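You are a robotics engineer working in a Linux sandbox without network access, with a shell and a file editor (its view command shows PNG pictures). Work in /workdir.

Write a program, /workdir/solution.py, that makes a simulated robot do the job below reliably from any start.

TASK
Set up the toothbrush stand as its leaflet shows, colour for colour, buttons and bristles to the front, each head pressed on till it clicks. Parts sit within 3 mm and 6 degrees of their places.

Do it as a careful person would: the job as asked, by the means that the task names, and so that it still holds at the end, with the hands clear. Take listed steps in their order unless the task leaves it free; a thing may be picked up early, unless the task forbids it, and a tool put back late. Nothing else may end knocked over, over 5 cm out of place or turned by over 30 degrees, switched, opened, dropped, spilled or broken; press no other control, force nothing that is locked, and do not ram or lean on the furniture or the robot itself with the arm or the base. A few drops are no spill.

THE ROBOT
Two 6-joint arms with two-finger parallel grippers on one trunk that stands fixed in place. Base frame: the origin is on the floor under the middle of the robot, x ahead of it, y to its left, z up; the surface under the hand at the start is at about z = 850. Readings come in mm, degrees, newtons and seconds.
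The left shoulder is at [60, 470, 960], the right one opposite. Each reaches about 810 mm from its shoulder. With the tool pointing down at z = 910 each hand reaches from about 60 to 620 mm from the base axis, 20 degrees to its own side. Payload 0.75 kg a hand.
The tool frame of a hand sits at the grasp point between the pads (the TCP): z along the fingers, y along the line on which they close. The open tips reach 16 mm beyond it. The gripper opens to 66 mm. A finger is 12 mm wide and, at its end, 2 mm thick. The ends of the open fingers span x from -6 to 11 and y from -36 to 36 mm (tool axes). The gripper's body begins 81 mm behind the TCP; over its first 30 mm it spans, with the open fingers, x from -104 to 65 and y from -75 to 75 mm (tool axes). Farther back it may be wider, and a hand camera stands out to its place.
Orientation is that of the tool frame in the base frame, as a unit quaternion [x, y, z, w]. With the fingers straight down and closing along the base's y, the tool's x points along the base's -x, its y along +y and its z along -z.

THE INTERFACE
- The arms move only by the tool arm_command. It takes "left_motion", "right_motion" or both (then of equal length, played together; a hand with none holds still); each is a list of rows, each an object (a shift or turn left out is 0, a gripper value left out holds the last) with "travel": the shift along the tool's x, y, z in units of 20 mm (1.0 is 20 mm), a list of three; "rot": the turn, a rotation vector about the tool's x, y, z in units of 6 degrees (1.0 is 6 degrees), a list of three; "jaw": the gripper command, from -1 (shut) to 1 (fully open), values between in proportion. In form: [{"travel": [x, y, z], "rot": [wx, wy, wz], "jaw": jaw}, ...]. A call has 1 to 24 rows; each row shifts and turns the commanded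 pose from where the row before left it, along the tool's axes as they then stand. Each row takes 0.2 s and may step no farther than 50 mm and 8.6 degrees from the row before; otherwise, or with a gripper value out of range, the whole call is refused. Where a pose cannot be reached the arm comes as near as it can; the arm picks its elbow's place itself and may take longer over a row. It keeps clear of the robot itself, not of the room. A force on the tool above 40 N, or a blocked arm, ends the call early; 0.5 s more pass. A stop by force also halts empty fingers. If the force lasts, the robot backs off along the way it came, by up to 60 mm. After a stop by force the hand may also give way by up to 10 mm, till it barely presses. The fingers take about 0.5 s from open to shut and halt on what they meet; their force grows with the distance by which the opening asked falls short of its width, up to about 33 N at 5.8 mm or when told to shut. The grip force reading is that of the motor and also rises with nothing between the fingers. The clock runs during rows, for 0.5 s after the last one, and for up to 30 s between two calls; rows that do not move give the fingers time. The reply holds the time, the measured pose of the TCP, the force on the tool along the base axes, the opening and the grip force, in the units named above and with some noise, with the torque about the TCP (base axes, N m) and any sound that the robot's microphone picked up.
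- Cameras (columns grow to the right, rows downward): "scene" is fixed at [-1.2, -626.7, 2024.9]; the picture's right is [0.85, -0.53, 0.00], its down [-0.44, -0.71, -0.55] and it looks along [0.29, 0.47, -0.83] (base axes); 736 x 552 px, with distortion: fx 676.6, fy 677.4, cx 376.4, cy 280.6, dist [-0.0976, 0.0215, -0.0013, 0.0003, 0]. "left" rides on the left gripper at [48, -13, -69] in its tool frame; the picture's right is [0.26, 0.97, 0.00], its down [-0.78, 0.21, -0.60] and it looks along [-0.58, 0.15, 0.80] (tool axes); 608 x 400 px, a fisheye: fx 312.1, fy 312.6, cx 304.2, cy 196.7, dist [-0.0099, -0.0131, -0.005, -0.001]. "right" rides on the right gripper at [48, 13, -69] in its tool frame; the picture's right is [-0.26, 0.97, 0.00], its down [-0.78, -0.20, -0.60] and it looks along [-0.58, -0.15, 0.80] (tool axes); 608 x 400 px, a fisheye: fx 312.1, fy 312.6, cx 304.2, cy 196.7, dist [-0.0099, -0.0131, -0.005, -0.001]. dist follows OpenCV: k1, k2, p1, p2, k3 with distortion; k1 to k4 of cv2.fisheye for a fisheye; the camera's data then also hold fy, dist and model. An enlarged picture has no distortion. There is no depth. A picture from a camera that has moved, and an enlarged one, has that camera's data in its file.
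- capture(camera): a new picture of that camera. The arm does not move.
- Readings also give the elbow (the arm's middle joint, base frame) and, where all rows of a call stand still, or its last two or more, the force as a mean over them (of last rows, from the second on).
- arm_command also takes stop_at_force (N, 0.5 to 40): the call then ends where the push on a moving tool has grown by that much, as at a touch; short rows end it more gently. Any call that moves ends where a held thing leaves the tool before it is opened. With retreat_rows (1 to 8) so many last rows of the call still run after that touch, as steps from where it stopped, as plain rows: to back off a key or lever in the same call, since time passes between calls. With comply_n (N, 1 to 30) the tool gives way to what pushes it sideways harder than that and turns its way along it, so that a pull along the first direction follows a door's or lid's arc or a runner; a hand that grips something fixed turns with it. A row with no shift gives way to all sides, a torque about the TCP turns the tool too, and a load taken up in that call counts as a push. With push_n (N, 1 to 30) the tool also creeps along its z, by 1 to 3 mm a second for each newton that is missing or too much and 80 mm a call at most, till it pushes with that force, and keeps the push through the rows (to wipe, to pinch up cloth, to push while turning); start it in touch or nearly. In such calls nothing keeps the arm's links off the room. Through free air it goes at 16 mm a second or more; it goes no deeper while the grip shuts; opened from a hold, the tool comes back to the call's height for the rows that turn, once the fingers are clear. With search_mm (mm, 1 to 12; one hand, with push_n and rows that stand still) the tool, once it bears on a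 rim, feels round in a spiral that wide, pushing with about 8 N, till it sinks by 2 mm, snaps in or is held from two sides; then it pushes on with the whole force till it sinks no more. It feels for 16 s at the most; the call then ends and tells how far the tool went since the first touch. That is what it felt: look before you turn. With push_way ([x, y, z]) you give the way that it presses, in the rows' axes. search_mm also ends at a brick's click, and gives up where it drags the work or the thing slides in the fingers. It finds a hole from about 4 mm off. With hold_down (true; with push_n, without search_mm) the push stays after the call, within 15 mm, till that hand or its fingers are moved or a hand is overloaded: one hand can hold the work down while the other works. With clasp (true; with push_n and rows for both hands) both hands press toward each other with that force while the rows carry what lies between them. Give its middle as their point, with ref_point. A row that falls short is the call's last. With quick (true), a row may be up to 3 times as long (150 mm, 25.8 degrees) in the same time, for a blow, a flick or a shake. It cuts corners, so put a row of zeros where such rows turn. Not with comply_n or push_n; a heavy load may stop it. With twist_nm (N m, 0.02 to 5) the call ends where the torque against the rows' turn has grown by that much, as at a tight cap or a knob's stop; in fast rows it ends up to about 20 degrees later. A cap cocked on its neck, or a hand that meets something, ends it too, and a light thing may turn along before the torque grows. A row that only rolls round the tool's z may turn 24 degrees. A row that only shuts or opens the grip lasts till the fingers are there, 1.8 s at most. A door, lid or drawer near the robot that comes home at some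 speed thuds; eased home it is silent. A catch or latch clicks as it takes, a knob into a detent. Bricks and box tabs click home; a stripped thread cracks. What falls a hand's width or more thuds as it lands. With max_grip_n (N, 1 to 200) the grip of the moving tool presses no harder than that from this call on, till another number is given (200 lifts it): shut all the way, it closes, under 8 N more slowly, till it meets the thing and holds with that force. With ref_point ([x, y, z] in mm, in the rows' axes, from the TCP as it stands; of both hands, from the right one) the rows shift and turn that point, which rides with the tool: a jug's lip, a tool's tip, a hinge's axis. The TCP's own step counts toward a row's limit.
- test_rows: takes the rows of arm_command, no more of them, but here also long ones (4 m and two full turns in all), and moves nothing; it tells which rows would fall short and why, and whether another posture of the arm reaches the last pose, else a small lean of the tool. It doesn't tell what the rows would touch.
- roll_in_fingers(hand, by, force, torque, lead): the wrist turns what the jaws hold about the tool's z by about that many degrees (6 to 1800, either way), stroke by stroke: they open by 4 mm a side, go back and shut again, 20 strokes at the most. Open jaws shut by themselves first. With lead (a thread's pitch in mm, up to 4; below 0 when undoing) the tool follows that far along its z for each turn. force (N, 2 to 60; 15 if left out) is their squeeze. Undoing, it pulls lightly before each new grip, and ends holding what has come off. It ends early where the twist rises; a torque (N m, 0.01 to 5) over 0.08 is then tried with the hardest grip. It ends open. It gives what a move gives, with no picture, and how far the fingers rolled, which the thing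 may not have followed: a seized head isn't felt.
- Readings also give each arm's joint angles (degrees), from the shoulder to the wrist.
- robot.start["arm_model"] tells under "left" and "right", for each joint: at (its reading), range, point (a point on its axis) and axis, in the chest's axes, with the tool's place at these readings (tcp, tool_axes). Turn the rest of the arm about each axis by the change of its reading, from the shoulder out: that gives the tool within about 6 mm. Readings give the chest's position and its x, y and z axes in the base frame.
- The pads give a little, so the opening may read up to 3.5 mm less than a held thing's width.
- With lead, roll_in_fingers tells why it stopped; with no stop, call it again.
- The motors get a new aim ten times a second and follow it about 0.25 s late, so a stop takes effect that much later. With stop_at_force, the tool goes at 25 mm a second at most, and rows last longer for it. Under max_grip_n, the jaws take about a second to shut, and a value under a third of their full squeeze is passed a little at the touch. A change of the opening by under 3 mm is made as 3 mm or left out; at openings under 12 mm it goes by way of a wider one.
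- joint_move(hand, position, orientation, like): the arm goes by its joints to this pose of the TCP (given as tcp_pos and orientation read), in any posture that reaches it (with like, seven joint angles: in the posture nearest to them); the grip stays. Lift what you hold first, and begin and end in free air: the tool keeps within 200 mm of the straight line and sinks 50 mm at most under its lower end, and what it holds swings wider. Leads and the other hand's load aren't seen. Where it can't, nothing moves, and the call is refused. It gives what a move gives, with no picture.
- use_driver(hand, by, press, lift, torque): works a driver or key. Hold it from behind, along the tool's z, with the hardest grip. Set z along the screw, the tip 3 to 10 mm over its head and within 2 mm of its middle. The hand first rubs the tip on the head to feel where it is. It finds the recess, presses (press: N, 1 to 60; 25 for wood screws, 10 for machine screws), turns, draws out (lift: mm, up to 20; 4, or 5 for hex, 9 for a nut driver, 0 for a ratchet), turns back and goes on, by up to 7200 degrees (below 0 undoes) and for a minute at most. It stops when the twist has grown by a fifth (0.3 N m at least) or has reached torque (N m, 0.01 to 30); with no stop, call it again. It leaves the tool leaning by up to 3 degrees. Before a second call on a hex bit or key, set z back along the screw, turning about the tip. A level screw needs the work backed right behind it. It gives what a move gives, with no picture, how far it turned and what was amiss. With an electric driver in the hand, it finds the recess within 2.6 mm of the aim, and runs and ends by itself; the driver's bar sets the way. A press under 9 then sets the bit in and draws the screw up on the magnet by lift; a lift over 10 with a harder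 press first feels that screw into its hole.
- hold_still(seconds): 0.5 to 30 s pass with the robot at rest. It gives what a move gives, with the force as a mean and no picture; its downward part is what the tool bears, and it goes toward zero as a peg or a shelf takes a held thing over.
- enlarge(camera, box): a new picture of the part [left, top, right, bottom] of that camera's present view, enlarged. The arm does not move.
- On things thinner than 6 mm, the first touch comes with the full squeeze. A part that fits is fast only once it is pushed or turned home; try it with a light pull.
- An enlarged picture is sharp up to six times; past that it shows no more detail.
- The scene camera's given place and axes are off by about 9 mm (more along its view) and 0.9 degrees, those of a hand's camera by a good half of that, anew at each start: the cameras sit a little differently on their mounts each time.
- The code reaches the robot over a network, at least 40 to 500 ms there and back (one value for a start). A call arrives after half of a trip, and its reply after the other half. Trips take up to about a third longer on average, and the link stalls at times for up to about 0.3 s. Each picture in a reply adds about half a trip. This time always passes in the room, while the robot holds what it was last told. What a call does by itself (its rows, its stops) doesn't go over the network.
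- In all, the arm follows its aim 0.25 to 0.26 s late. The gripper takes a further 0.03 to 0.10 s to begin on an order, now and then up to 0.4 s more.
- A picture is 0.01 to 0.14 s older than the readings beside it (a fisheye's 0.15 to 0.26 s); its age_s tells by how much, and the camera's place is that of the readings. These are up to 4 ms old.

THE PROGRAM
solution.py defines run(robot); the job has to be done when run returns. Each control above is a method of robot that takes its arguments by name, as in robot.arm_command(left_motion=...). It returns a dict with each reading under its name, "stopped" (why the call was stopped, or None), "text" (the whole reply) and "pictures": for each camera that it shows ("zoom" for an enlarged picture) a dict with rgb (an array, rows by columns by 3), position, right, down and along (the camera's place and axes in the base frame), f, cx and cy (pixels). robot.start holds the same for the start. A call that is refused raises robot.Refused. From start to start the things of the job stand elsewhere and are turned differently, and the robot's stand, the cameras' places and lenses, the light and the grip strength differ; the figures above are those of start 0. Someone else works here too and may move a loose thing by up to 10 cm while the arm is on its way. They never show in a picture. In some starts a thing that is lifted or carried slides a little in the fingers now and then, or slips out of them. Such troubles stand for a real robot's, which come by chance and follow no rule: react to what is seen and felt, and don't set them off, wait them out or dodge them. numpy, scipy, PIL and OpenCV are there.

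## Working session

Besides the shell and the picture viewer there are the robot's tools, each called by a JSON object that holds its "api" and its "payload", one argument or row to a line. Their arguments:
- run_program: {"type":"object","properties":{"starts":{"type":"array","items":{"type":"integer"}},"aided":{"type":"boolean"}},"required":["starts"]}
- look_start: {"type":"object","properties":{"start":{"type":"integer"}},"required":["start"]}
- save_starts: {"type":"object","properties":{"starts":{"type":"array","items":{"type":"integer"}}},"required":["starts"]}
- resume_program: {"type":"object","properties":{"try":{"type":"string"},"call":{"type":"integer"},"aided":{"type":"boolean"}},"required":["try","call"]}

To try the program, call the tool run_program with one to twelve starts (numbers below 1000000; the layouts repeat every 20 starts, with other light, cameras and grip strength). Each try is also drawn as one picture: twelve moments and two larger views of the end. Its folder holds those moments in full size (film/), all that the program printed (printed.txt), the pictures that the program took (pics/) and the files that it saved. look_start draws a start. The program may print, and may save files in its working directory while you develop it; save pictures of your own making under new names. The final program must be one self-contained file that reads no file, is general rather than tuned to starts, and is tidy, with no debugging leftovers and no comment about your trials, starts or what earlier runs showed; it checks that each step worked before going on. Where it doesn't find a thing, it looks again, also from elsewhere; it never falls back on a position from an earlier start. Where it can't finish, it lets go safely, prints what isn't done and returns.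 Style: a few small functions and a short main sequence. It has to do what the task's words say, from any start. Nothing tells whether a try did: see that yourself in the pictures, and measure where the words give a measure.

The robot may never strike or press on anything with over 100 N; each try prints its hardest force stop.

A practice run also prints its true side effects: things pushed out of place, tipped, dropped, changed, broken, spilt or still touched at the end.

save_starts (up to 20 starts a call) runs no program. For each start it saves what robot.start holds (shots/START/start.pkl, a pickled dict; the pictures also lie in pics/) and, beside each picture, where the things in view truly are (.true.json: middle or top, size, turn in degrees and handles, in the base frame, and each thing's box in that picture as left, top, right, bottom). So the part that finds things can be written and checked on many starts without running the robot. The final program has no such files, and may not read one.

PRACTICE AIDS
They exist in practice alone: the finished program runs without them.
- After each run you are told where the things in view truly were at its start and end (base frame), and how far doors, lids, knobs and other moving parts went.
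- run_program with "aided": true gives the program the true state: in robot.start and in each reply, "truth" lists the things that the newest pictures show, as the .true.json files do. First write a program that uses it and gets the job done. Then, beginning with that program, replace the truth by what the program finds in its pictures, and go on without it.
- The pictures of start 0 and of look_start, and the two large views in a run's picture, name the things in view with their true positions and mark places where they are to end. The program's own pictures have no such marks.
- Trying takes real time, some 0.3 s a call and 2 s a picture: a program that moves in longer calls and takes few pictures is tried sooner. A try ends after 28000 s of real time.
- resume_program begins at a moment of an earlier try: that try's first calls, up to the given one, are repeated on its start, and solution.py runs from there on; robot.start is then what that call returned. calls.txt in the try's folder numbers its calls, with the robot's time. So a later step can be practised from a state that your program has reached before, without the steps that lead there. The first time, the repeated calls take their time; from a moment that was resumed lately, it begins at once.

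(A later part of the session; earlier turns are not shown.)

```bash
cd /workdir; cat src/f_world.py src/g_plan.py src/h_survey.py
```

```text
from e_arm import *  # DEV

# ---------------------------------------------------------------- what is known, and how well

def doubt(mm, degrees):
    return np.r_[np.broadcast_to(mm, 3), np.broadcast_to(degrees, 3) * DEG]


SLACK = doubt(1.0, 0.25)
SLIP = doubt((5, 1.5, 5), (3, 10, 3))  # how a part may have slid in the fingers, in the tool's axes
FIT_ERROR = np.diag(doubt(0.12, 0.1) ** 2)
ROOM = np.array([[225, -640], [690, 560]])


class Belief:
    """The joint covariance of all frames: a Kalman filter that calibrates the arms while it places the parts."""

    def __init__(self, size):
        self.frames, self.cov = [], np.zeros((6 * size, 6 * size))

    def absorb(self, fit, J):
        """Take in a fit of a pose that depends on the unknowns as J tells."""
        link = self.cov @ J.T
        gain = link @ np.linalg.inv(np.eye(6) + fit.information @ (J @ link + FIT_ERROR))
        self.cov -= gain @ fit.information @ link.T
        self.cov = (self.cov + self.cov.T) / 2
        for frame in self.frames:
            frame.correct(gain[frame.slot] @ fit.pull)


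class Frame:
    """A pose relative to a parent frame, or to the room. Its error is a twist in the parent's axes."""

    def __init__(self, belief, parent=None, local=np.eye(4), spread=np.zeros(6)):
        self.belief, self.slot = belief, slice(6 * len(belief.frames), 6 * len(belief.frames) + 6)
        belief.frames.append(self)
        self.reset(parent, local, spread)

    def reset(self, parent, local, spread):
        self.parent, self.local = parent, local
        self.forget(0, spread)

    def forget(self, keep, spread, about=np.eye(4)):
        """Keep a share of what is known of the frame and add new doubt, given about a place in its own axes."""
        self.belief.cov[self.slot] *= keep
        self.belief.cov[:, self.slot] *= keep
        L = adjoint(self.local @ about) * spread
        self.belief.cov[self.slot, self.slot] += L @ L.T

    def correct(self, d):
        self.local = nudged(self.local, adjoint(inv(self.local)) @ d)

    @property
    def pose(self):
        return self.parent.pose @ self.local if self.parent else self.local

    def twists(self):
        return adjoint(self.parent.pose) if self.parent else np.eye(6)

    def sway(self):
        """How the frame moves in the room with each of the belief's unknowns."""
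        J = self.parent.sway() if self.parent else np.zeros((6, len(self.belief.cov)))
        J[:, self.slot] = self.twists()
        return J

    def against(self, other):
        """How the frame moves, in its own axes, as seen from another."""
        return adjoint(inv(self.pose)) @ (self.sway() - (other.sway() if other else 0))

    def spread(self, other):
        J = self.against(other)
        return np.sqrt(np.diag(J @ self.belief.cov @ J.T).clip(0))

    def attach(self, parent):
        """Go with another parent from now on."""
        local = inv(parent.pose) @ self.pose if parent else self.pose
        J, cov = adjoint(local) @ self.against(parent), self.belief.cov
        cov[self.slot] = J @ cov
        cov[:, self.slot] = cov @ J.T
        self.parent, self.local = parent, local


class Chain(Frame):
    """An arm's links, whose joints stand off their readings by unknown angles."""

    def __init__(self, belief, motors):
        super().__init__(belief, spread=np.array([1.2, 0.4, 0.4, 3.0, 1.8, 3.5]) * DEG)
        self.motors, self.errors = motors, np.zeros(6)

    def correct(self, d):
        self.errors = self.errors + d

    @property
    def pose(self):
        return self.motors.place(self.motors.q + self.errors)

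    def twists(self):
        _, points, axes = linkage(self.motors.shoulder, self.motors.q + self.errors)
        return np.c_[np.cross(points, axes), axes].T


class Thing(Frame):
    def __init__(self, belief, name, kind):
        super().__init__(belief)
        self.name, self.kind, self.shape = name, kind, kind.shape
        self.known, self.placed, self.turn_known = False, False, False

    def loosen(self, mm, degrees):
        self.forget(1, doubt(mm, degrees), shift(*self.shape.middle))

    def slip(self, share):
        self.forget(1, share * SLIP, inv(self.local))

    @property
    def middle(self):
        return apply(self.pose, self.shape.middle)


class Arm(Motors):
    """An arm as it truly stands."""

    def __init__(self, robot, hand, belief):
        super().__init__(robot, hand)
        self.lens = Picture(robot.start["pictures"][hand])
        self.mount = inv(self.read) @ self.lens.place
        self.chain = Chain(belief, self)
        self.tool = Frame(belief, self.chain, spread=SLACK)
        self.camera = Frame(belief, self.tool, self.mount, doubt((3.5, 3.5, 6), 0.45))
        self.held, self.heard = None, ""

    def update(self, reply):
        """Take in new readings; the error that the model doesn't explain changes as the arm travels."""
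        before = self.read
        self.note(reply)
        keep = np.exp(-norm(offset(before, self.read) * (1, 1, 1, 200, 200, 200)) / 500)
        self.tool.local = nudged(np.eye(4), keep * offset(np.eye(4), self.tool.local))
        self.tool.forget(keep, np.sqrt(1 - keep ** 2) * SLACK)

    def parts(self):
        return [(PALM, self.tool.pose), (jaws_shape(round(self.width, 1)), self.tool.pose)]

    def joints(self, T):
        """The readings at which the tool truly is at T."""
        return angles(self.shoulder, T @ inv(self.tool.local)) - self.chain.errors

    def truly(self, q):
        return self.place(q + self.chain.errors) @ self.tool.local

    def reach(self, T):
        """The readings for T if the arm gets there, else None."""
        q = self.joints(T)
        return q if (q > LOWEST).all() and (q < HIGHEST).all() else None

    def line(self, T, step=6.0):
        """A straight path from here to T."""
        here = self.tool.pose
        d = offset(here, T)
        n = int(max(norm(d[:3]) / step, norm(d[3:]) * 300 / step)) + 1
        return [self.joints(nudged(here, d * (k + 1) / n)) for k in range(n)]

    def sweep(self, corners):
        """A path from here through joint angles, eased at its corners."""
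        path, last = [], self.q
        for q in corners:
            span = max(norm(self.place(q)[:3, 3] - self.place(last)[:3, 3]) / 26, np.abs(q - last).max() / (4 * DEG))
            n = int(span) + 2
            path += [last + (q - last) * (1 - np.cos(np.pi * (k + 1) / n)) / 2 for k in range(n)]
            last = q
        return path

    def send(self, rows, **options):
        """Play rows; false if the robot stopped them."""
        self.heard = ""
        for first in range(0, len(rows), 24):
            reply = self.robot.arm_command(**{self.hand + "_motion": rows[first:first + 24]}, **options)
            self.update(reply)
            self.heard += reply["text"]
            if reply["stopped"]:
                self.rest()
                return False
        return True

    def rest(self):
        """After a stop, tell the arm outright to stay where it is, so that its aim is known again."""
        self.aim = self.q - self.sag(self.q)
        T = self.place(self.aim)
        with contextlib.suppress(self.robot.Refused):
            self.update(self.robot.joint_move(hand=self.hand, position=T[:3, 3].tolist(), like=list(self.posture),
                                              orientation=Rotation.from_matrix(T[:3, :3]).as_quat().tolist()))
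            note("rest", self.read[:3, 3] - self.place(self.aim + self.sag(self.aim))[:3, 3])  # DEV

    def follow(self, path, extra=0.0, free=True):
        done = self.send(self.rows(self.aims(path, extra)) + [{}])
        note("follow", self, path[-1], free)  # DEV
        if done and free:
            self.learn(path[-1])
        return done

    def miss(self, T):
        """How far the fingertips, or the foot of what they hold, are from where they would be at T."""
        points = [(0, 0, 10)] + ([self.held.local[:3, 3]] if self.held else [])
        return norm(apply(T, points) - apply(self.tool.pose, points)).max()

    def settle(self, T, within=0.8, tries=5):
        self.follow(self.line(T))
        for _ in range(tries):
            if self.miss(T) < within:
                break
            self.follow([self.joints(T)])

    def slide(self, *shifts, step=2.0):
        """Shift the aim without turning it, which the robot follows far more finely than a turn."""
        A, rows = self.place(self.aim), []
        for d in shifts:
            n = int(norm(d) / step) + 1
            rows += [{"travel": (A[:3, :3].T @ d / n / 20).tolist()}] * n
        self.aim = angles(self.shoulder, shift(*np.sum(shifts, 0)) @ A)
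        return self.send(rows + [{}])

    def slope(self, T):
        """The way up from T, per mm of height, along which waist, shoulder and elbow each keep their direction."""
        q = self.joints(T)
        d = np.subtract(*[linkage(self.shoulder, a)[1][3] for a in (q - np.array([0.2, 0.45, 0.9, 0, 0, 0]) * DEG, q)])
        return d / d[2]

    def jaws(self, width, **options):
        return self.send([{"jaw": float(np.clip(width / 33 - 1, -1, 1))}, {}], **options)


class View:
    """A picture from a hand's camera, and the fitting of things to it."""

    def __init__(self, world, arm, data):
        self.arm, self.other, self.things, self.fixtures = arm, world.other(arm), world.things, world.fixtures
        self.picture = Picture(data)
        self.lens = inv(arm.read @ arm.mount) @ self.picture.place
        self.jaws = jaws_shape(round(arm.width, 1))

    @property
    def pose(self):
        return self.arm.camera.pose @ self.lens

    def screens(self, thing):
        """What may stand between the camera and a thing."""
        camera = inv(self.pose)
        screens = [(self.jaws, camera @ self.arm.tool.pose, 0.8 + norm(self.arm.camera.spread(self.arm.tool)[:3]))]
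        if norm(self.other.tool.pose[:3, 3] - thing.middle) < 250:
            screens += [(shape, camera @ T, 1.2) for shape, T in self.other.parts()]
        screens += [(shape, camera @ T, 0) for shape, T in self.fixtures if norm(T[:3, 3] - thing.pose[:3, 3]) < 30]
        at = apply(camera, thing.middle)
        for other in self.things:
            there = apply(camera, other.middle)
            apart = np.arccos(np.clip(at @ there / norm(at) / norm(there), -1, 1))
            if other is not thing and other.known and apart < 1.5 * (thing.shape.radius / norm(at) + other.shape.radius / norm(there)):
                screens.append((other.shape, camera @ other.pose, -0.3))
        return screens

    def fit(self, thing, screens=None):
        J = thing.against(self.arm.camera)
        cov = J @ thing.belief.cov @ J.T + FIT_ERROR
        fit = Fit(thing.shape, inv(self.pose) @ thing.pose, cov, self.picture, self.screens(thing) if screens is None else screens)
        return fit, J

    def track(self, thing):
        """True if the thing is about where it was thought to be, False if it isn't, None if the view can't tell."""
        at = apply(inv(self.pose), thing.middle)
        margin = -self.picture.focal[0] * thing.shape.radius / norm(at)
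        if norm(at) > 520 or not self.picture.holds(self.picture.project(at), margin) and norm(at) > 200:
            return None
        fit, J = self.fit(thing)
        note("track", self, thing, fit)  # DEV
        if fit.length < 40:
            return None
        if thing in (self.arm.held, self.other.held) and fit.length > 100 and (fit.edges < 0.75 or fit.surprise > 6):
            fit = self.slid(thing, fit)
        if fit.edges > 0.54 and fit.surprise < 6:
            thing.belief.absorb(fit, J)
            return True
        return False if fit.edges < 0.4 or fit.length > 150 else None

    def slid(self, thing, fit):
        """The fit of a held thing, unless one in which it has slid in the fingers is clearly better."""
        cov = thing.belief.cov.copy()
        thing.slip(1)
        wide, _ = self.fit(thing)
        note("slid", thing.name, *np.round([fit.edges, wide.edges, wide.length / fit.length], 2), offset(fit.T, wide.T) / doubt(1, 1))  # DEV
        if wide.edges > max(fit.edges + 0.12 * (fit.surprise < 6), 0.62) and wide.length > 0.7 * fit.length:
            return wide
        thing.belief.cov = cov
        return fit

    def find(self, thing):
        """Search the whole view for a thing that stands upright."""
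        kind, shape = thing.kind, thing.shape
        step = np.clip(np.ptp(shape.solids[0].points, axis=0)[:2].min() / 7, 3, 7)
        spots = np.mgrid[ROOM[0, 0]:ROOM[1, 0]:step, ROOM[0, 1]:ROOM[1, 1]:step, :1].reshape(3, -1).T
        spots = spots[norm(spots[:, :2] - self.pose[:2, 3]) < 330]
        bodies = [(t.shape.solids[0], inv(t.pose)) for t in self.things if t.known and t is not thing]

        def vacant(points):
            return np.min([np.full(len(points), 9.0)] + [body.distance(apply(T, points)) for body, T in bodies], 0) > 4

        spots = spots[vacant(spots + (0, 0, kind.level + 4))]
        rests = [pose(rz(kind.period * k / kind.tries - np.pi / 2), (0, 0, kind.level)) for k in range(kind.tries)]
        spread = doubt((step, step, 0.3 if shape is BASE else 2.5), (0.2, 0.2, 10 if kind.period else 0))
        best = None
        scan, marks = (edge_sightings, shape.points) if shape is BASE else (sightings, [shape.middle])
        for T in likeliest(scan(shape, rests, spots, self.picture, self.pose), marks, 4):
            thing.reset(None, T, spread)
            fit, _ = self.fit(thing)
            note("find", self, thing, fit)  # DEV
            likely = fit.share > 0.55 and fit.edges > kind.edges and fit.colour > kind.colour
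            if likely and vacant(apply(self.pose @ fit.T, [8 * UP]))[0] and (not best or fit.edges + fit.colour > best[0]):
                best = fit.edges + fit.colour, T
        if best:
            thing.reset(None, best[1], spread)
            fit, J = self.fit(thing)
            thing.forget(1, doubt((300, 300, 0), (0, 0, 90 * bool(kind.period))))
            thing.belief.absorb(fit, J)
            thing.known, thing.turn_known = True, kind.period < 6 and shape is not TUBE or shape is BASE
        return bool(best)

    def find_turn(self, thing):
        """Try a thing at every turn about its axis, and take the one that stands out."""
        period, T, screens = thing.kind.period, inv(self.pose) @ thing.pose, self.screens(thing)
        turns = wrap(np.arange(0, period - DEG, 4 * DEG), period)
        scores = np.array([turn_score(thing.shape, T @ pose(rz(turn)), self.picture, screens) for turn in turns])
        best = turns[scores.argmax()]
        rivals = np.abs(wrap(turns - best, period)) > (14 if thing.shape is HEAD else 35) * DEG
        note("turn", thing.name, *np.round([best / DEG, scores.max(), scores[rivals].max()]))  # DEV
        if scores.max() - scores[rivals].max() > 5 and (abs(best) > 6 * DEG or not thing.turn_known):
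            thing.local = thing.local @ pose(rz(best))
            thing.loosen(0.2, (0, 0, 4))
            thing.turn_known = bool(self.track(thing))
from f_world import *  # DEV

# ---------------------------------------------------------------- keeping clear

def balls(low, high, radius):
    """Balls (x, y, z, r) that fill a box."""
    ticks = [np.linspace(a + radius - 2, b - radius + 2, int((b - a - 2 * radius + 4) / radius / 1.4) + 2) for a, b in zip(low, high)]
    return np.array([(*p, radius) for p in itertools.product(*ticks)])


def finger_balls(side):
    ends = np.vstack([finger(side, False), finger(side, True)[4:]]).reshape(-1, 4, 3)
    corners = np.vstack([np.linspace(a, b, int((a[0, 2] - b[0, 2]) / 5) + 1, endpoint=False) for a, b in zip(ends, ends[1:])])
    points = np.concatenate([corners, (corners + corners[:, [1, 3, 0, 2]]) / 2], 1).reshape(-1, 3)
    return np.c_[points, np.zeros(len(points))]


FINGERS = finger_balls(1), finger_balls(-1)
GRIPPER = np.vstack([balls(*box) for box in BOXES])
RIM = TABLE + 12  # all but the fingers stays above the rims of the trays
SIGHT = np.array([-np.sin(15 * DEG), 0, np.cos(15 * DEG)])  # the way past the fingers from a hand's camera


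class Stuck(Exception):
    """Something can't be done."""


class Lost(Stuck):
    """A part isn't where it was thought to be."""


class World:
    """The arms, the things around them, and ways between them."""

    def __init__(self, robot):
        names = ["base"] + [name for name in KINDS if name not in ("base", "head", "cover")] + ["head", "cover"] * 3
        self.robot, self.belief, self.fixtures = robot, Belief(len(names) + 7), []
        self.left, self.right = Arm(robot, "left", self.belief), Arm(robot, "right", self.belief)
        self.things = [Thing(self.belief, name, KINDS[name]) for name in names]
        self.base, self.probe = self.things[0], Frame(self.belief)

    def named(self, word):
        return [thing for thing in self.things if word in thing.name]

    def other(self, arm):
        return self.right if arm is self.left else self.left

    def obstacles(self, skip):
        hands = [part for arm in (self.left, self.right) if arm not in skip for part in arm.parts()]
        return self.fixtures + hands + [(t.shape, t.pose) for t in self.things if t.known and t not in skip]

    def room(self, arm, path, width, obstacles, load=None, floor=TABLE + 5):
        """The clearance, up to 25 mm, of the arm and its load (points in the tool's axes) at each step of a path."""
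        hand = np.vstack([f + (0, side * width / 2, 0, 0) for f, side in zip(FINGERS, (1, -1))] + [GRIPPER])
        if load is not None:
            hand = np.vstack([hand, np.c_[load, np.zeros(len(load))]])
        points = []
        for q in path:
            T, joints, _ = linkage(arm.shoulder, q + arm.chain.errors)
            points.append(np.vstack([apply(T @ arm.tool.local, hand[:, :3]), np.linspace(joints[3], joints[2], 7)]))
        points, radii = np.array(points), np.r_[hand[:, 3], 45, 50, np.full(5, 38)]
        gaps = np.minimum(points[..., 2] - np.where(radii > 0, RIM + radii, floor), 25)
        for shape, T in obstacles:
            local = apply(inv(T), points)
            near = (np.abs(local - shape.middle) - (shape.high - shape.middle)).max(2) - radii < 25
            if near.any():
                gaps[near] = np.minimum(gaps[near], shape.distance(local[near]) - radii[np.nonzero(near)[1]])
        return gaps.min(1)

    def route(self, arm, goal):
        """Corners of a clear way to the joint angles goal, if any: straight if that will do, else aside and over."""
        load = apply(arm.held.local, arm.held.shape.paint[0]) if arm.held else None
        obstacles, ends = self.obstacles([arm, arm.held]), [arm.truly(q) for q in (arm.q, goal)]
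        first, last = self.room(arm, [arm.q, goal], arm.width, obstacles, load, TABLE)
        lowest, best = min(T[2, 3] for T in ends), (-12, None)

        def via(T, aside, top):
            home = arm.shoulder[:2] - T[:2, 3]
            d = (0 * home, -50 * T[:2, 2], (-70, 0), -110 * T[:2, 2], (-130, 0), 130 * home / norm(home))[aside]
            tries = (arm.reach(shift(*d, z) @ T) for z in np.arange(max(top - T[2, 3], 0), -1, -20))
            return next(([q] for q in tries if q is not None), [])

        for out, back, rise in sorted(itertools.product(range(6), range(6), (0, 40, 90, 150, 220, 290)), key=lambda c: np.dot(c, (40, 40, 1))):
            corners = [arm.q, *via(ends[0], out, lowest + rise), *via(ends[1], back, lowest + rise), goal]
            path = np.vstack([np.linspace(a, b, int(np.abs(a - b).max() / (2 * DEG)) + 2) for a, b in zip(corners, corners[1:])])
            run = np.cumsum(np.r_[0, norm(np.diff([arm.place(q)[:3, 3] for q in path], axis=0))])
            needed = np.minimum(20, np.minimum(first + 0.15 * run, last + 0.15 * (run[-1] - run)))
            spare = (self.room(arm, path, arm.width, obstacles, load, TABLE) - needed).min()
            if spare > best[0]:
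                best = spare, [b for a, b in zip(corners, corners[1:]) if np.abs(a - b).max() > 0.2 * DEG or b is goal]
            if spare > -2:
                break
        self.spare = best[0]  # DEV
        return best[1]

    def visit(self, arm, poses):
        """Go to the first of the poses to which there is a clear way; false if there is none."""
        corners = next(filter(None, (self.route(arm, arm.joints(T)) for T in itertools.islice(poses, 12))), None)
        if corners and not arm.follow(arm.sweep(corners)):
            raise Stuck(f"the {arm.hand} arm was stopped on its way")
        return bool(corners)

    def move(self, arm, T):
        if not self.visit(arm, [T]):
            raise Stuck(f"the {arm.hand} arm has no clear way")

    def park(self, arm):
        T = aimed((260, 490 * arm.side, 1190), 0, 10 * DEG)
        if arm.miss(T) > 40:
            self.move(arm, T)

    def viewpoints(self, arm, point, distance, azimuth, tilt, skip=()):
        """Clear poses from which the camera sees a point, the nearest to a wanted direction first."""
        obstacles = self.obstacles([arm, arm.held])
        turns = itertools.product(np.arange(-90, 91, 15), np.arange(-60, 61, 10), (1, 1.25, 1.5))
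        for a, t, far in sorted(turns, key=lambda c: np.hypot(c[0] / 2, c[1]) + 60 * c[2]):
            T = aimed((0, 0, 0), azimuth + a * DEG, tilt + t * DEG)
            T[:3, 3] = point - apply(T, arm.mount[:3, 3] + far * distance * SIGHT)
            q, eye = arm.reach(T), apply(T, arm.mount[:3, 3])
            if q is None or strain(q) > 1 or self.room(arm, [q], arm.width, obstacles)[0] < 20:
                continue
            if not any(shape.hides(apply(inv(S), [point]), apply(inv(S), eye), 3)[0] for shape, S in self.obstacles([arm, *skip])):
                yield T

    def view(self, arm, around=None, radius=0):
        """A picture from a hand's camera: all that it sees, or enlarged around a point."""
        if around is None:
            return View(self, arm, self.robot.capture(camera=arm.hand)["pictures"][arm.hand])
        at, lens = apply(inv(arm.camera.pose), around), arm.lens
        half = np.clip(lens.focal[0] * radius / norm(at), 45, 190)
        middle = lens.project(at).clip(half, lens.size - 1 - half)
        box = np.r_[middle - half, middle + half].round().astype(int).tolist()
        return View(self, arm, self.robot.enlarge(camera=arm.hand, box=box)["pictures"]["zoom"])

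    def look(self, arm, around=None, radius=0):
        """Take a picture and follow all things in it; view.seen tells which are there and which are not."""
        view = self.view(arm, around, radius)
        note("shot", self)  # DEV
        view.seen = {t: view.track(t) for t in sorted(self.things, key=lambda t: -t.shape.radius) if t.known}
        note("view", view)  # DEV
        return view


def strain(q):
    """How awkward a posture is: 0 at ease, over 1 near a limit or a singular wrist."""
    elbow, roll, pitch = q[2:5] / DEG
    return max((45 - elbow) / 18, (35 - pitch) / 18, (pitch - 100) / 17, (abs(roll) - 100) / 45, 0)
from g_plan import *  # DEV

# ---------------------------------------------------------------- finding things

def sees(world, arm, point, distance, azimuth, tilt, skip=()):
    world.visit(arm, world.viewpoints(arm, point, distance, azimuth, tilt, skip))
    return world.look(arm)


def find_fingers(world, view):
    """Tie a camera to the fingers that it shows."""
    jaws = world.probe
    jaws.reset(view.arm.tool, np.eye(4), doubt(0.25, 0.2))
    jaws.shape = view.jaws
    fit, J = view.fit(jaws, [])
    note("track", view, jaws, fit)  # DEV
    if fit.edges > 0.55:
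        world.belief.absorb(fit, J)


def calibrate(world, arm):
    """Find the base and view it from several sides, which tells how the arm truly stands."""
    base, side = world.base, arm.side
    for x, y, azimuth in ((420, 0, -35), (440, -70, -35), (400, 70, -20), (480, 0, -60), (370, -60, -10)):
        view = sees(world, arm, np.array([x, y * side, TABLE]), 370, azimuth * side * DEG, 10 * DEG, world.things)
        found = view.seen.get(base) or view.find(base)
        note("view", view)  # DEV
        if found:
            break
    else:
        raise Stuck("the base isn't to be seen")
    for distance, azimuth, tilt in ((300, -65, 0), (290, -35, 35), (300, 5, 15)):
        view = sees(world, arm, base.middle, distance, azimuth * side * DEG, tilt * DEG, [base])
    find_fingers(world, view)


def own_parts(world, arm):
    return [t for t in world.things[1:] if (t.name == "bar" or " " in t.name) == (arm is world.left)]


def survey(world, arm):
    """Find the parts on an arm's side of the table."""
    for x, y, azimuth, tilt in ((440, 250, -10, 10), (420, 360, 10, 10), (350, 220, -20, 0), (520, 270, -50, 0), (380, 70, -30, 0),
                                (520, 350, 20, 10), (330, 340, 20, 10), (430, 470, 0, 0), (500, 150, -30, 20), (400, 280, 45, 25)):
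        missing = [t for t in own_parts(world, arm) if not t.known]
        if not missing:
            return
        view = sees(world, arm, np.array([x, y * arm.side, TABLE]), 370, azimuth * arm.side * DEG, tilt * DEG, world.things)
        for thing in missing:
            view.find(thing)
        note("view", view)  # DEV


def furnish(world):
    """Work out from the parts where the trays' collars and the leaflet stand, and where the base has room."""
    if not all(t.known for t in world.named("handle") + world.named("head")):
        raise Stuck("not all handles and heads are to be seen")
    handles, heads = (np.array(sorted((t.pose[:3, 3] for t in world.named(word)), key=lambda p: p[1])) for word in ("handle", "head"))
    trays = [pose(rz(heading(row[2] - row[0]) - np.pi / 2), (*row.mean(0)[:2], TRAY)) for row in (handles, heads)]
    world.fixtures += [(COLLAR, shift(x, y, TABLE)) for x, y, _ in [*handles, apply(trays[1], (154, -33, 0))]]
    world.spots = np.vstack([apply(trays[0], [(-72, y, 0) for y in (-60, 0, 60)]),
                             apply(trays[1], [(x, y, 0) for x in (-15, 40, 95) for y in (-90, -30, 30, 75)])])
    x, left, right = np.median(handles[:, 0]), handles[0, 1] - 46, heads[2, 1] + 42
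    middle, spare = (left + right) / 2, max((left - right) / 2 - BASE.radius - 14, 0)
    y = np.clip(-25, middle - spare, middle + spare)
    world.pivot, world.site = np.array([x - 20, middle, TABLE]), np.array([x - 80, y, TABLE])
    world.fixtures.append((LEAFLET, shift(max(x + 140, apply(world.base.pose, BASE.points)[:, 0].max()), middle, TABLE)))


def locate(world, thing):
    """Look at a part from near by, and from other sides till it is clear where it is and which way it faces."""
    arm = world.left if thing.middle[1] > world.site[1] else world.right
    world.park(world.other(arm))
    thing.loosen((3, 3, 0.3), (0.2, 0.2, 3))
    for azimuth in (-10, -45, 25, -70, 55):
        if not thing.known:
            survey(world, arm)
        if not thing.known:
            break
        view = sees(world, arm, thing.middle, 230, azimuth * arm.side * DEG, 35 * DEG, [thing])
        if view.seen[thing] is False:
            thing.known = False
            view.find(thing)
            note("MOVED", thing.name, thing.known, thing.pose[:3, 3])  # DEV
        elif view.seen[thing]:
            if not thing.turn_known:
                world.look(arm, thing.middle, thing.shape.radius).find_turn(thing)
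            if thing.turn_known:
                return
    raise Stuck(f"the {thing.name} isn't clearly to be seen")
```

```bash
cd /workdir; cat src/i_base.py src/j_pick.py
```

```text
from h_survey import *  # DEV

# ---------------------------------------------------------------- facing the base towards the robot

FACING = -np.pi / 2
DRAG, DOWN = 10.0, 2.5  # N that it takes to slide the base, and that keep the fingers from riding up


def across(at, height, side, tilt):
    """The hand in the base's axes, with its lowest corners across a pocket."""
    return aimed((*at, DECK + height), side * DEG, tilt * DEG) @ shift(-7.2, 0, -16.5)


def stroke(world, holds, width, poses, leads, push):
    """Take the base through as many of the poses as the best of the holds allows; the hand turns ahead by the leads."""
    base = world.base
    riders = [t for t in world.things if t.parent is base]
    others, best = world.obstacles([world.left, world.right, base, *riders]), (2, None)

    def free(arm, T, hand):
        q = arm.reach(T @ hand)
        near = others + [(t.shape, T @ t.local) for t in riders]
        return q is not None and strain(q) < 0.7 and world.room(arm, [q], width, near)[0] > 4

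    for arm, hold in itertools.product((world.left, world.right), holds):
        hands = [shift(z=45) @ hold] + [pose(rz(lead) @ hold[:3, :3], hold[:3, 3]) for lead in leads]
        steps = list(itertools.takewhile(lambda s: free(arm, *s), zip(poses[:1] + poses, hands)))
        path = [arm.joints(T @ hand) for T, hand in steps]
        if path:
            merit = len(path) - max(map(strain, path)) - 10 * abs(lean(hold) - 155 * DEG)
            best = max(best, (merit, (arm, hold, path[1:])), key=lambda b: b[0])
    if not best[1]:
        raise Stuck("the base's pockets are out of reach")
    arm, hold, path = best[1]
    note("stroke", arm.hand, round(heading(hold[:, 2]) / DEG), round(180 - lean(hold) / DEG), len(path), len(poses))  # DEV
    world.park(world.other(arm))
    arm.jaws(width)
    world.move(arm, shift(z=45) @ base.pose @ hold)
    for height in (16, 0):
        world.look(arm)
        arm.settle(shift(z=height) @ base.pose @ hold, 1.2, 3)
    arm.jaws(0, max_grip_n=200)
    note("grip", arm.width)  # DEV
    arm.follow(path, [arm.give(q, push - DOWN * UP, arm.place(q)[:3, 3]) for q in path], free=False)
    base.reset(None, poses[len(path) - 1], doubt((8, 8, 0.3), (0.1, 0.1, 8)))
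    arm.follow(arm.line(base.pose @ hold), free=False)
    arm.jaws(width)
    arm.follow(arm.line(shift(z=50) @ arm.tool.pose, 12))
    see_base(world, arm)


def see_base(world, arm):
    for azimuth in (-40, -10, -70):
        view = sees(world, arm, world.base.middle, 300, azimuth * arm.side * DEG, 20 * DEG, world.things)
        if view.seen[world.base] or view.find(world.base):
            note("base", world.base.pose[:3, 3], heading(world.base.pose[:, 0]) / DEG)  # DEV
            return
    raise Stuck("the base isn't to be seen")


def slide_base(world, to):
    """Draw the base to a place by the tube's socket."""
    holds = [across(TUBE_AT, 5, side, tilt) for side in range(0, 360, 20) for tilt in (15, 25, 35, 45)]
    for _ in range(3):
        way = to - world.base.pose[:3, 3]
        if norm(way) < 16:
            return
        poses = [shift(*way * s) @ world.base.pose for s in np.linspace(0, 1, int(norm(way) / 6) + 3)]
        stroke(world, holds, 54, poses, np.zeros(len(poses)), DRAG * way / norm(way))


def turn_base(world):
    """Turn the base to face the robot, with the fingers on the floss pocket like a spanner on a nut."""
    holds = [across(FLOSS_AT, 1.5, side, tilt) for side in (0, 180) for tilt in (10, 18, 25, 32, 40)]
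    for _ in range(9):
        turn = wrap(FACING - heading(world.base.pose[:, 0]))
        if abs(turn) < 8 * DEG:
            return
        slide_base(world, world.pivot)
        turn = wrap(FACING - heading(world.base.pose[:, 0]))
        turns = np.r_[np.zeros(4), np.linspace(0, min(abs(turn), 60 * DEG), int(min(abs(turn) / DEG, 60) / 4) + 2)]
        leads = np.minimum(np.minimum(5 * np.arange(len(turns)), 20) * DEG + turns / 2, 32 * DEG)
        poses = [world.base.pose @ pose(rz(np.sign(turn) * a)) for a in turns]
        stroke(world, holds, 40, poses, np.sign(turn) * leads, 0 * UP)
from i_base import *  # DEV

# ---------------------------------------------------------------- bringing a part to its place

class Way:
    """How a sort of part is handled.

    It is gripped at one of the heights and tilts, from one of the sides (azimuth: width), at a depth along the fingers.
    Its fit begins at the height entry over its seat, it is free of all at the height clear, and it is let go at drop.
    """

    def __init__(self, heights, tilts, sides, entry, clear=None, drop=0.0, depth=7.0, aside=((0, 0, 0),) * 2, squeeze=200, play=8, loose=4, turns=False):
        self.heights, self.tilts, self.depth, self.aside, self.squeeze = heights, tilts, depth, aside, squeeze
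        self.sides = sides if isinstance(sides, dict) else dict.fromkeys(range(0, 360, 10), sides)
        self.entry, self.clear, self.drop, self.play, self.loose, self.turns = entry, clear or entry, drop, play, loose, turns


WAYS = {"bar": Way([13], range(20, 56, 5), {0: 44, 90: 40, 180: 44, 270: 40}, 4.3, 8, depth=12, aside=((-42, 0, 0), (2.5, 32.5, 3.5))),
        "handle": Way([62, 80, 114], range(30, 71, 5), 27.8, 18, turns=True),
        "ring": Way([4.8], range(20, 56, 5), 22, 9, 29, drop=4, depth=11.5, squeeze=12, play=2),
        "head": Way([16], range(35, 71, 5), 15.3, 20, turns=True),
        "cover": Way([17], range(10, 61, 5), dict.fromkeys(range(0, 360, 90), 20.6), 21.7, depth=9, squeeze=10, loose=22),
        "cup": Way([40, 60], range(30, 71, 5), 53, 7.7, squeeze=10),
        "tube": Way([29], range(40, 71, 5), 30.8, 15.5, squeeze=12, turns=True),
        "floss": Way([30, 38], range(20, 66, 5), {0: 18, 90: 41.8, 180: 18, 270: 41.8}, 11.4, squeeze=20)}
HOPELESS = 14  # the cost of a grip that won't do
MARGIN = 14  # how much wider than a part the jaws open


def upright(T):
    return pose(rz(heading(T[:, 0])), T[:3, 3])


class Job:
    """A part, the arm that brings it and its seat on a host."""

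    def __init__(self, world, arm, thing, host, seat):
        self.world, self.arm, self.thing, self.host, self.seat = world, arm, thing, host, seat
        self.way, self.helper = WAYS[thing.name.split()[-1]], world.other(arm)
        self.clicked = thing.name != "head" or host is world.base
        self.cost = self.plan()

    @property
    def goal(self):
        return self.host.pose @ self.seat

    def hand(self, height):
        """The tool's pose that holds the part at a height over its seat."""
        return self.goal @ shift(z=height) @ inv(self.thing.local)

    def plan(self):
        """Choose the grip, and the turn of the part in its seat, that suit both ends of the way best."""
        world, arm, thing, way = self.world, self.arm, self.thing, self.way
        ends = upright(thing.pose), self.goal @ shift(z=way.drop)
        others = world.obstacles([world.left, world.right, thing, self.host, self.host.parent])

        def grip(height, tilt, side):
            return pose(rz(side * DEG)) @ aimed(way.aside[side % 180 > 0] + height * UP, 0, tilt * DEG) @ shift(-2.3, 0, -way.depth)

        @functools.cache
        def posture(end, *hold):
            T = ends[end] @ grip(*hold)
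            path = [arm.reach(P) for P in (T, T @ shift(z=-20), T @ shift(z=-45), shift(z=way.clear - way.drop + 10) @ T)]
            return path, np.inf if any(q is None for q in path) else 3 * max(map(strain, path)) ** 2

        @functools.cache
        def crowding(end, width, *hold):
            path = posture(end, *hold)[0]
            own = [(thing.shape, ends[end]), (self.host.shape, self.host.pose), (BASE, world.base.pose)]
            near, far = world.room(arm, path[:3], width, own).min(), world.room(arm, path, width, others, floor=0).min()
            return 3 * np.exp(-near / 2) + 5 * np.exp(-far / 5)

        choices = []
        for height, tilt, side in itertools.product(way.heights, way.tilts, way.sides):
            for turn in range(0, 360, round(thing.kind.period / DEG) or 10):
                holds = (0, height, tilt, side), (1, height, tilt, (side + turn) % 360)
                choices.append((sum(posture(*h)[1] for h in holds) + ((tilt - np.mean(way.tilts)) / 40) ** 2, holds, turn))
        best = HOPELESS, None, 0
        for cost, holds, turn in sorted(choices):
            if cost > best[0]:
                break
            width = min(way.sides[holds[0][3]] + MARGIN, 66)
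            best = min(best, (cost + sum(crowding(h[0], width, *h[1:]) for h in holds), holds, turn), key=lambda b: b[0])
        self.chosen = best  # DEV
        if best[1]:
            self.grip, self.width = grip(*best[1][0][1:]), way.sides[best[1][0][3]]
            self.seat = self.seat @ pose(rz(best[2] * DEG))
        return best[0]

    def grasp(self):
        """Come up to the part along the fingers, looking on the way, and shut them on it."""
        world, arm, thing = self.world, self.arm, self.thing
        arm.jaws(self.width + MARGIN)
        world.move(arm, upright(thing.pose) @ self.grip @ shift(z=-45))
        for back in (22, 0):
            if world.look(arm).seen[thing] is False:
                raise Lost(f"the {thing.name} has moved")
            arm.settle(upright(thing.pose) @ self.grip @ shift(z=-back), 1 + back / 10)
        arm.jaws(0, max_grip_n=self.way.squeeze)
        note("grip", arm.width, self.width)  # DEV
        if not -6 < arm.width - self.width < 4:
            raise Lost(f"the fingers missed the {thing.name}")
        thing.attach(arm.tool)
        arm.held, thing.placed = thing, False
        thing.loosen(1, 1.5)

    def follow_held(self):
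        """See how the part sits in the fingers."""
        if self.arm.width < self.width - 6:
            raise Lost(f"the {self.thing.name} has slipped out")
        self.thing.slip(0.15)
        self.world.look(self.arm)

    def off(self):
        """Where the part's foot is, from its seat."""
        return self.thing.pose[:3, 3] - self.goal[:3, 3]

    def twist(self):
        return wrap(heading((inv(self.goal) @ self.thing.pose)[:, 0]), self.thing.kind.period or 1e-9)

    def funnel(self, height):
        """Where the foot should be at a height: on a slope that leads into the fit."""
        aside = self.arm.slope(self.hand(self.way.entry))[:2] * max(height - self.way.entry - 1, 0)
        return np.r_[aside * min(1, self.way.play / (norm(aside) + 1e-9)), height]

    def over(self, height):
        return shift(*self.funnel(height)) @ self.hand(0)

    def watch(self, point):
        """Enlarged views of a point from both hands: those of them that show the part."""
        self.arm.tool.forget(0.7, doubt(0.8, 0.3))
        self.thing.loosen(0.3, (0.8, 0.8, 0.6))
        self.host.loosen(0.2, 0.2)
        views = [self.world.look(arm, point, 25 + self.thing.shape.high[0]) for arm in (self.arm, self.helper)]
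        note("rel", offset(self.goal, self.thing.pose) / doubt(1, 1))  # DEV
        return [view for view in views if view.seen[self.thing]]

    def watch_mouth(self):
        return self.watch(apply(self.goal, (self.way.entry + 4) * UP))

    def watch_face(self):
        views = self.watch(apply(self.thing.pose, 0.72 * self.thing.shape.high[2] * UP))
        for view in views if self.thing.shape is HEAD else []:
            view.find_turn(self.thing)
        return views

    def bring(self):
        world, arm, way = self.world, self.arm, self.way
        arm.follow(arm.line(shift(z=35) @ arm.tool.pose))
        self.follow_held()
        note("held", offset(inv(self.grip), self.thing.local) / doubt(1, 1))  # DEV
        world.move(arm, self.over(way.clear + 24))
        azimuth = heading(arm.tool.pose[:, 2]) + arm.side * np.pi / 2
        mouth = apply(self.goal, way.entry * UP)
        world.visit(self.helper, world.viewpoints(self.helper, mouth, 250, azimuth, 45 * DEG, [self.thing, self.host]))

    def lower(self, height, step, patience=np.inf):
        """Come down to a height in steps; false if the part stays behind by more than patience."""
        lag, trace = 0, []
        for _ in range(20):
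            now = self.off()
            if now[2] <= height or lag > patience:
                break
            aside = (self.funnel(now[2] - step) - self.funnel(now[2]) + 0.6 * (self.funnel(now[2]) - now)) * (1, 1, 0)
            self.arm.slide(aside * (now[2] > self.way.entry - self.way.loose) - step * UP)
            lag = max(lag + step + self.off()[2] - now[2], 0) * (now[2] < self.way.entry + 2.5)
            trace.append(rz(-self.arm.q[0]) @ self.off() - self.way.entry * UP)  # DEV
        note("lower", *trace)  # DEV
        return self.off()[2] <= height

    def enter(self):
        """Lower the part from over its seat; true if it goes in."""
        arm, way = self.arm, self.way
        arm.tool.forget(0.7, doubt(0.8, 0.3))
        self.follow_held()
        self.world.look(self.helper)
        arm.follow(arm.line(self.over(way.clear + 16), 3))
        self.lower(way.entry + 9, 4)
        self.watch_mouth()
        if not self.lower(way.entry - 3.3, 2.5, 8):
            return False
        self.lower(way.drop + 2.5, 3.5, 7)
        note("down", offset(self.goal, self.thing.pose) / doubt(1, 1), arm.force)  # DEV
        return self.is_in()

    def is_in(self):
        if self.host.name.endswith("handle") or self.host.name == "head":
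            self.host.loosen(0.6, 0.6)
        return bool(self.watch_mouth()) and norm(self.off()[:2]) < 6 and self.off()[2] < (self.way.drop + 4.2 if self.clicked else 16)

    def align(self):
        """Turn a part that stands in its seat to face the front."""
        for _ in range(3):
            self.thing.loosen(0.3, (0.5, 0.5, 2))
            self.watch_face()
            if abs(self.twist()) < 1.8 * DEG:
                return
            self.arm.follow(self.arm.line(self.hand(self.off()[2]), 3), free=False)

    def press(self):
        """Push straight down, harder and harder, till it clicks."""
        arm, q = self.arm, self.arm.q
        point, aim, trim, start = self.thing.pose[:3, 3], arm.aim, np.zeros(6), arm.tool.pose
        for force in (5, 10, 14, 18, 22, 26, 30):
            trim += 0.7 * (arm.joints(shift(z=arm.tool.pose[2, 3] - start[2, 3]) @ start) - arm.q)
            done = arm.send(arm.rows(np.linspace(arm.aim, aim + arm.give(q, -force * UP, point) + trim, 4)[1:]) + [{}])
            note("press", force, offset(self.goal, self.thing.pose) / doubt(1, 1), arm.force, arm.width)  # DEV
            self.clicked = self.clicked or "snap" in arm.heard or "click" in arm.heard
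            if self.clicked or not done or self.off()[2] < -4:
                break
        arm.send(arm.rows(np.linspace(arm.aim, arm.q - arm.sag(arm.q) + arm.bias, 6)[1:]) + [{}])

    def release(self):
        world, arm, thing = self.world, self.arm, self.thing
        arm.follow([arm.q], free=False)
        arm.jaws(self.width + MARGIN)
        thing.reset(self.host, self.seat @ pose(rz(self.twist()), 4 * UP * (not self.clicked)), doubt(1.5, (2.5, 2.5, 4)))
        arm.held, thing.placed = None, True
        arm.follow(arm.line(arm.tool.pose @ shift(z=-50)))
        self.host.loosen(0.3, 0.5)

    def sits(self):
        """Look whether the part sits as it should."""
        seen = self.world.look(self.arm).seen[self.thing]
        seen = bool(self.watch_face()) or seen
        note("END", self.thing.name, seen, self.clicked, offset(self.goal, self.thing.pose) / doubt(1, 1))  # DEV
        note("truth", self)  # DEV
        if not seen:
            raise Lost(f"the {self.thing.name} isn't in its place")
        return self.clicked and norm(self.off()) < 2.4 and abs(self.twist()) < 3.5 * DEG and lean(inv(self.goal) @ self.thing.pose) < 4 * DEG

    def seat_it(self):
        """Face and press the part as its sort needs; true if it may be let go."""
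        if self.way.turns:
            self.align()
        if not self.clicked:
            self.press()
        return self.clicked or self.is_in()

    def give_up(self):
        """Open the hand and draw it back from a part that isn't where it should be."""
        arm, thing = self.arm, self.thing
        arm.jaws(self.width + MARGIN)
        arm.held, thing.placed = None, False
        thing.attach(None)
        arm.follow(arm.line(shift(z=15) @ arm.tool.pose @ shift(z=-40)))

    def insert(self):
        for _ in range(8):
            if self.enter() and self.seat_it():
                return self.release()
            note("AGAIN")  # DEV
            self.arm.follow(self.arm.line(self.over(self.way.clear + 24)))
            self.thing.slip(0.25)
        raise Stuck(f"the {self.thing.name} doesn't go in")

    def carry(self):
        note("plan", self.thing.name, self.arm.hand, round(self.cost, 1), self.chosen[1:])  # DEV
        self.world.park(self.helper)
        self.grasp()
        self.bring()
        self.insert()

    def check(self):
        """Take the part again and set it right as long as it doesn't sit well; a head is then pressed by its neck."""
        if not self.clicked:
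            self.grip, self.width = shift(z=11) @ self.grip, 13
        for again in range(3):
            if self.sits() or again == 2:
                break
            self.grasp()
            self.watch_mouth()
            self.arm.follow(self.arm.line(self.hand(self.off()[2] if self.clicked else 9), 3), free=False)
            self.seat_it()
            self.release()
        note("mark", self.world, self.thing.name)  # DEV
```

```bash
cd /workdir; cat src/k_main.py; cat dev/hooks.py; cat dev/lg.sh
```

```text
from j_pick import *  # DEV

# ---------------------------------------------------------------- the job

ORDER = (("pink", 65), ("white", -65), ("black", 0))


def easiest(world, things, host, seat):
    return min((Job(world, arm, thing, host, seat) for arm in (world.left, world.right) for thing in things), key=lambda job: job.cost)


def relay(world, things, host, seat, limit):
    """The job that sets one of the things down where a second grip gets it to the seat for less than the limit."""
    base, best = world.base, None
    for thing in things:
        start, others = thing.local, world.obstacles([world.left, world.right, thing])
        room = np.min([shape.distance(apply(inv(T), world.spots + 12 * UP)) for shape, T in others], 0)
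        spots = [world.spots[i] for i in np.argsort(-room)[:8] if room[i] > thing.shape.high[0] + 12]
        for spot, turn in itertools.product(spots, np.arange(0, thing.kind.period or 1, (thing.kind.period or 4) / 4)):
            there = pose(rz(turn), spot)
            thing.local = there
            second = easiest(world, [thing], host, seat).cost
            thing.local = start
            if second < limit:
                job = easiest(world, [thing], base, inv(base.pose) @ there)
                if max(job.cost, second) < limit:
                    best, limit = job, max(job.cost, second)
            if limit < 2.5:
                return best
    return best


def put(world, word, host, seat):
    """Bring a part of a sort to a seat, with a change of grip on the way if no one grip suits both ends."""
    for thing in world.named(word):  # DEV
        if thing.placed and thing.parent is host and norm(thing.local[:3, 3] - seat[:3, 3]) < 9:  # DEV
            return thing  # DEV
    for _ in range(6):
        things = [thing for thing in world.named(word) if not thing.placed]
        for thing in things:
            locate(world, thing)
        job = direct = easiest(world, things, host, seat)
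        if direct.cost > 6:
            job = relay(world, things, host, seat, direct.cost - 2) or direct
        if job.cost >= HOPELESS:
            raise Stuck(f"the {word} is out of reach")
        try:
            job.carry()
            if job is direct:
                job.check()
                return job.thing
            job.thing.attach(None)
            job.thing.placed = False
        except Lost as trouble:
            note("LOST", trouble)  # DEV
            job.give_up()
    raise Stuck(f"the {word} can't be put in its place")


def look_around(world):
    world.park(world.left)
    for arm in (world.right, world.left):
        calibrate(world, arm)
        survey(world, arm)
        world.park(arm)
    note("unknown", [t.name for t in world.things if not t.known])  # DEV
    furnish(world)
    note("mark", world, "surveyed")  # DEV


def set_up(world):
    base, (bar,) = world.base, world.named("bar")
    if norm(bar.pose[:2, 3] - world.pivot[:2]) < 170:
        put(world, "bar", base, shift(*ROW, DECK))
    if not any(t.placed for t in world.named("handle")):  # DEV
        turn_base(world)
        slide_base(world, world.site)
        note("mark", world, "faced")  # DEV
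    if not bar.placed:
        put(world, "bar", base, shift(*ROW, DECK))
    bar.local = bar.local @ pose(rz(np.pi * (bar.local[0, 0] < 0)))
    for colour, x in ORDER:
        put(world, f"{colour} handle", bar, shift(x))
    handles = world.named("handle")[::-1]
    for handle, colour in zip(handles, ("green", "yellow", "blue")):
        put(world, f"{colour} ring", handle, shift(z=136))
    heads = [put(world, "head", handle, pose(rz(-heading(handle.local[:, 0]) / 2), 145 * UP)) for handle in handles[::-1]]
    for head in heads:
        put(world, "cover", head, shift(0, -3.75, 54.3))
    for word, at in (("cup", CUP_AT), ("tube", TUBE_AT), ("floss", FLOSS_AT)):
        put(world, word, base, shift(*at, DECK))
"""dev hooks: note() calls in the sources end up here"""
import builtins,os,pickle,time,sys
sys.path[:0]=['/workdir/src']
import numpy as np, cv2
cv2.setNumThreads(1)
from d_see import *
np.set_printoptions(precision=1,suppress=True,linewidth=220)
LOG=[]; S=dict(live=False,n=0,calls=0,fits=[],truth=None)
def say(*a):
    if S['live']:
        with open('log.txt','a') as f: print(f"[{S['calls']}]",*a,file=f)
def overlay(view):
    im=np.ascontiguousarray(view.picture.rgb[...,::-1])
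    for t in view.things:
        if not t.known or norm(t.middle-view.pose[:3,3])>520: continue
        o=Outline(t.shape,inv(view.pose)@t.pose,view.picture,view.screens(t),300)
        if len(o.points)==0: continue
        m,tr=o.misses(1.5)
        for u,mm,tt in list(zip(o.pixels,m,tr))[::2]:
            cv2.circle(im,tuple(np.round(u*16).astype(int)),9,(0,255,0) if abs(mm)<1.3 and tt>.3 else (255,0,255),-1,cv2.LINE_AA,4)
    return im
def short(n): return ''.join(w[:4] if i==0 else w[0].upper() for i,w in enumerate(n.split()))
def note(tag,*a):
    if not S['live']: LOG.append((tag,*a)); return
    if tag in('track','find'):
        v,t,f=a
        if f.length: S['fits'].append(f"{'?' if tag=='find' else ''}{short(getattr(t,'name','jaws'))} {f.edges:.2f}/{f.colour:.2f}/s{f.share:.1f}/z{f.surprise:.0f}".replace('0.','.'))
    elif tag=='view':
        S['n']+=1; v=a[0]; os.makedirs('ov',exist_ok=True); cv2.imwrite(f"ov/{S['n']:03d}.jpg",overlay(v),[1,88])
        say(f"view {S['n']} {v.arm.hand[0]}",' '.join(S['fits'])); S['fits']=[]
    elif tag=='follow':
        arm,q,free=a; d=arm.place(arm.q)[:3,3]-arm.place(q)[:3,3]
        say('  go',arm.place(q)[:3,3].round(),'miss',d,'dq',np.array2string((arm.q-q)/DEG,precision=2),'F',arm.force.round(),'w',arm.width,'' if free else 'contact')
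    elif tag=='truth':
        j=a[0]; TR=S['seen']
        def tp(t):
            c=[x for x in TR if x['k']==key(t.name)]
            if not c: return None
            x=min(c,key=lambda x:norm(np.array(x['centre'])-t.middle)); return x
        x,b,h=tp(j.thing),tp(j.world.base),tp(j.host)
        if x and b:
            B=pose(rz(b['yaw']*DEG),(*b['centre'][:2],850)); per=j.thing.kind.period/DEG or 1e-9
            E=inv(j.world.base.pose)@j.thing.pose
            say('TRUE',j.thing.name,'at',apply(inv(B),x['centre']),'yaw %.0f'%wrap(x['yaw']-b['yaw'],per),'tilt',x['tilt'],'| est',apply(E,j.thing.shape.middle),'yaw %.1f'%wrap(heading(E[:,0])/DEG,per),'age',S['calls']-x['call'])
    elif tag in('mark','shot'):
        w=a[0]; r=w.robot; objs=[w,w.left,w.right]
        for o in objs: o.robot=None
        for arm in objs[1:]: arm.lens.cache={}; arm.lens.light=arm.lens.tones=arm.lens.smooth=arm.lens.rgb=None
        os.makedirs('st',exist_ok=True); Saver(open(f"st/{'v' if tag=='shot' else ''}{S['calls']}.pkl",'wb')).dump(w)
        for o in objs: o.robot=r
        if tag=='mark': say('MARK',*a[1:],'cpu %.0f'%time.process_time())
    else: say(tag,*a)
builtins.note=note
def fixed():
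    import c_parts as c
    d={('shape',n):k.shape for n,k in c.KINDS.items()}; d.update({('kind',n):k for n,k in c.KINDS.items()}); d['collar',]=c.COLLAR; d['leaflet',]=c.LEAFLET
    return d
class Saver(pickle.Pickler):
    def persistent_id(s,o):
        if type(o).__name__ in('Shape','Kind'): return next((k for k,v in fixed().items() if v is o),('none',))
class Loader(pickle.Unpickler):
    def persistent_load(s,k): return fixed().get(k)
def load(path):
    w=Loader(open(path,'rb')).load()
    import c_parts as c
    for t in w.things: t.kind=c.KINDS[t.name]; t.shape=t.kind.shape
    return w
def shot(run,call):
    "the world before the picture of that call, and its view"
    import glob,json,f_world
    run=glob.glob(f'/workdir/runs/{run}*')[0]; w=load(f'{run}/st/v{call}.pkl'); d=pickle.load(open(f'{run}/st/p{call}.pkl','rb'))
    d['rgb']=cv2.imdecode(d['rgb'],1); return w,f_world.View(w,getattr(w,d['hand']),d)
def key(n):
    n=n.split(); return next((k for k in('base','bar','white','black','pink','blue','green','yellow','cover','head','cup','tube','floss') if k in n),' '.join(n))
S['seen']=[]
def spy(truth):
    "keeps the newest true places and logs what has moved"
    truth=truth['things'] if isinstance(truth,dict) else truth
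    for t in truth:
        if 'centre' not in t: continue
        t=dict(t,k=key(t['name']),call=S['calls']); same=[x for x in S['seen'] if x['k']==t['k']]
        d=lambda x:norm(np.subtract(x['centre'],t['centre'])); old=min(same,key=d) if same else None
        if old and (d(old)<12 or t['k'] not in('head','cover')): S['seen'].remove(old)
        if old and (d(old)>3 or abs(t['tilt']-old['tilt'])>3 or abs(wrap(t['yaw']-old['yaw'],360))>3): S.setdefault('moves',[]).append(f"{t['k']} {t['centre']} y{t['yaw']:.0f} t{t['tilt']} d{d(old):.0f}".replace('.0',''))
        S['seen'].append(t)
    if S.get('moves'): say('  spy','; '.join(S.pop('moves')))
class Rec:
    "wraps robot: counts and logs calls"
    def __init__(s,robot,calls=0):
        s._r=robot; s.start=robot.start; s.Refused=robot.Refused; s.f=open('log.pkl','wb'); S.update(live=True,calls=calls)
    def __getattr__(s,name):
        def call(**kw):
            r=getattr(s._r,name)(**kw); S['calls']+=1
            for p in (r.get('pictures') or {}).values():
                os.makedirs('st',exist_ok=True); pickle.dump({**p,'hand':kw.get('camera'),'rgb':cv2.imencode('.png',p['rgb'])[1]},open(f"st/p{S['calls']}.pkl",'wb'))
            if r.get('truth') and r.get('pictures'): spy(r['truth'])
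            d={k:v for k,v in r.items() if k not in('pictures','scene','left','right','zoom')}
            pickle.dump((name,kw,d),s.f); s.f.flush()
            extra=[l for l in r['text'].splitlines() if any(w in l.lower() for w in('sound','click','thud','heard'))]
            if r['stopped'] or extra: say('!!',name,r['stopped'],*extra)
            return r
        return call
def restore(robot,path):
    w=load(path); robot=Rec(robot,int(os.path.basename(path)[:-4].lstrip('v')))
    for o in(w,w.left,w.right): o.robot=robot
    return w
#!/bin/bash
# lg.sh RUN pattern
for d in /workdir/runs/$1*; do echo "== $(basename $d) $(tail -1 $d/printed.txt | cut -c1-150)"; grep -E "$2" $d/log.txt | cut -c1-${3:-170}; done
```

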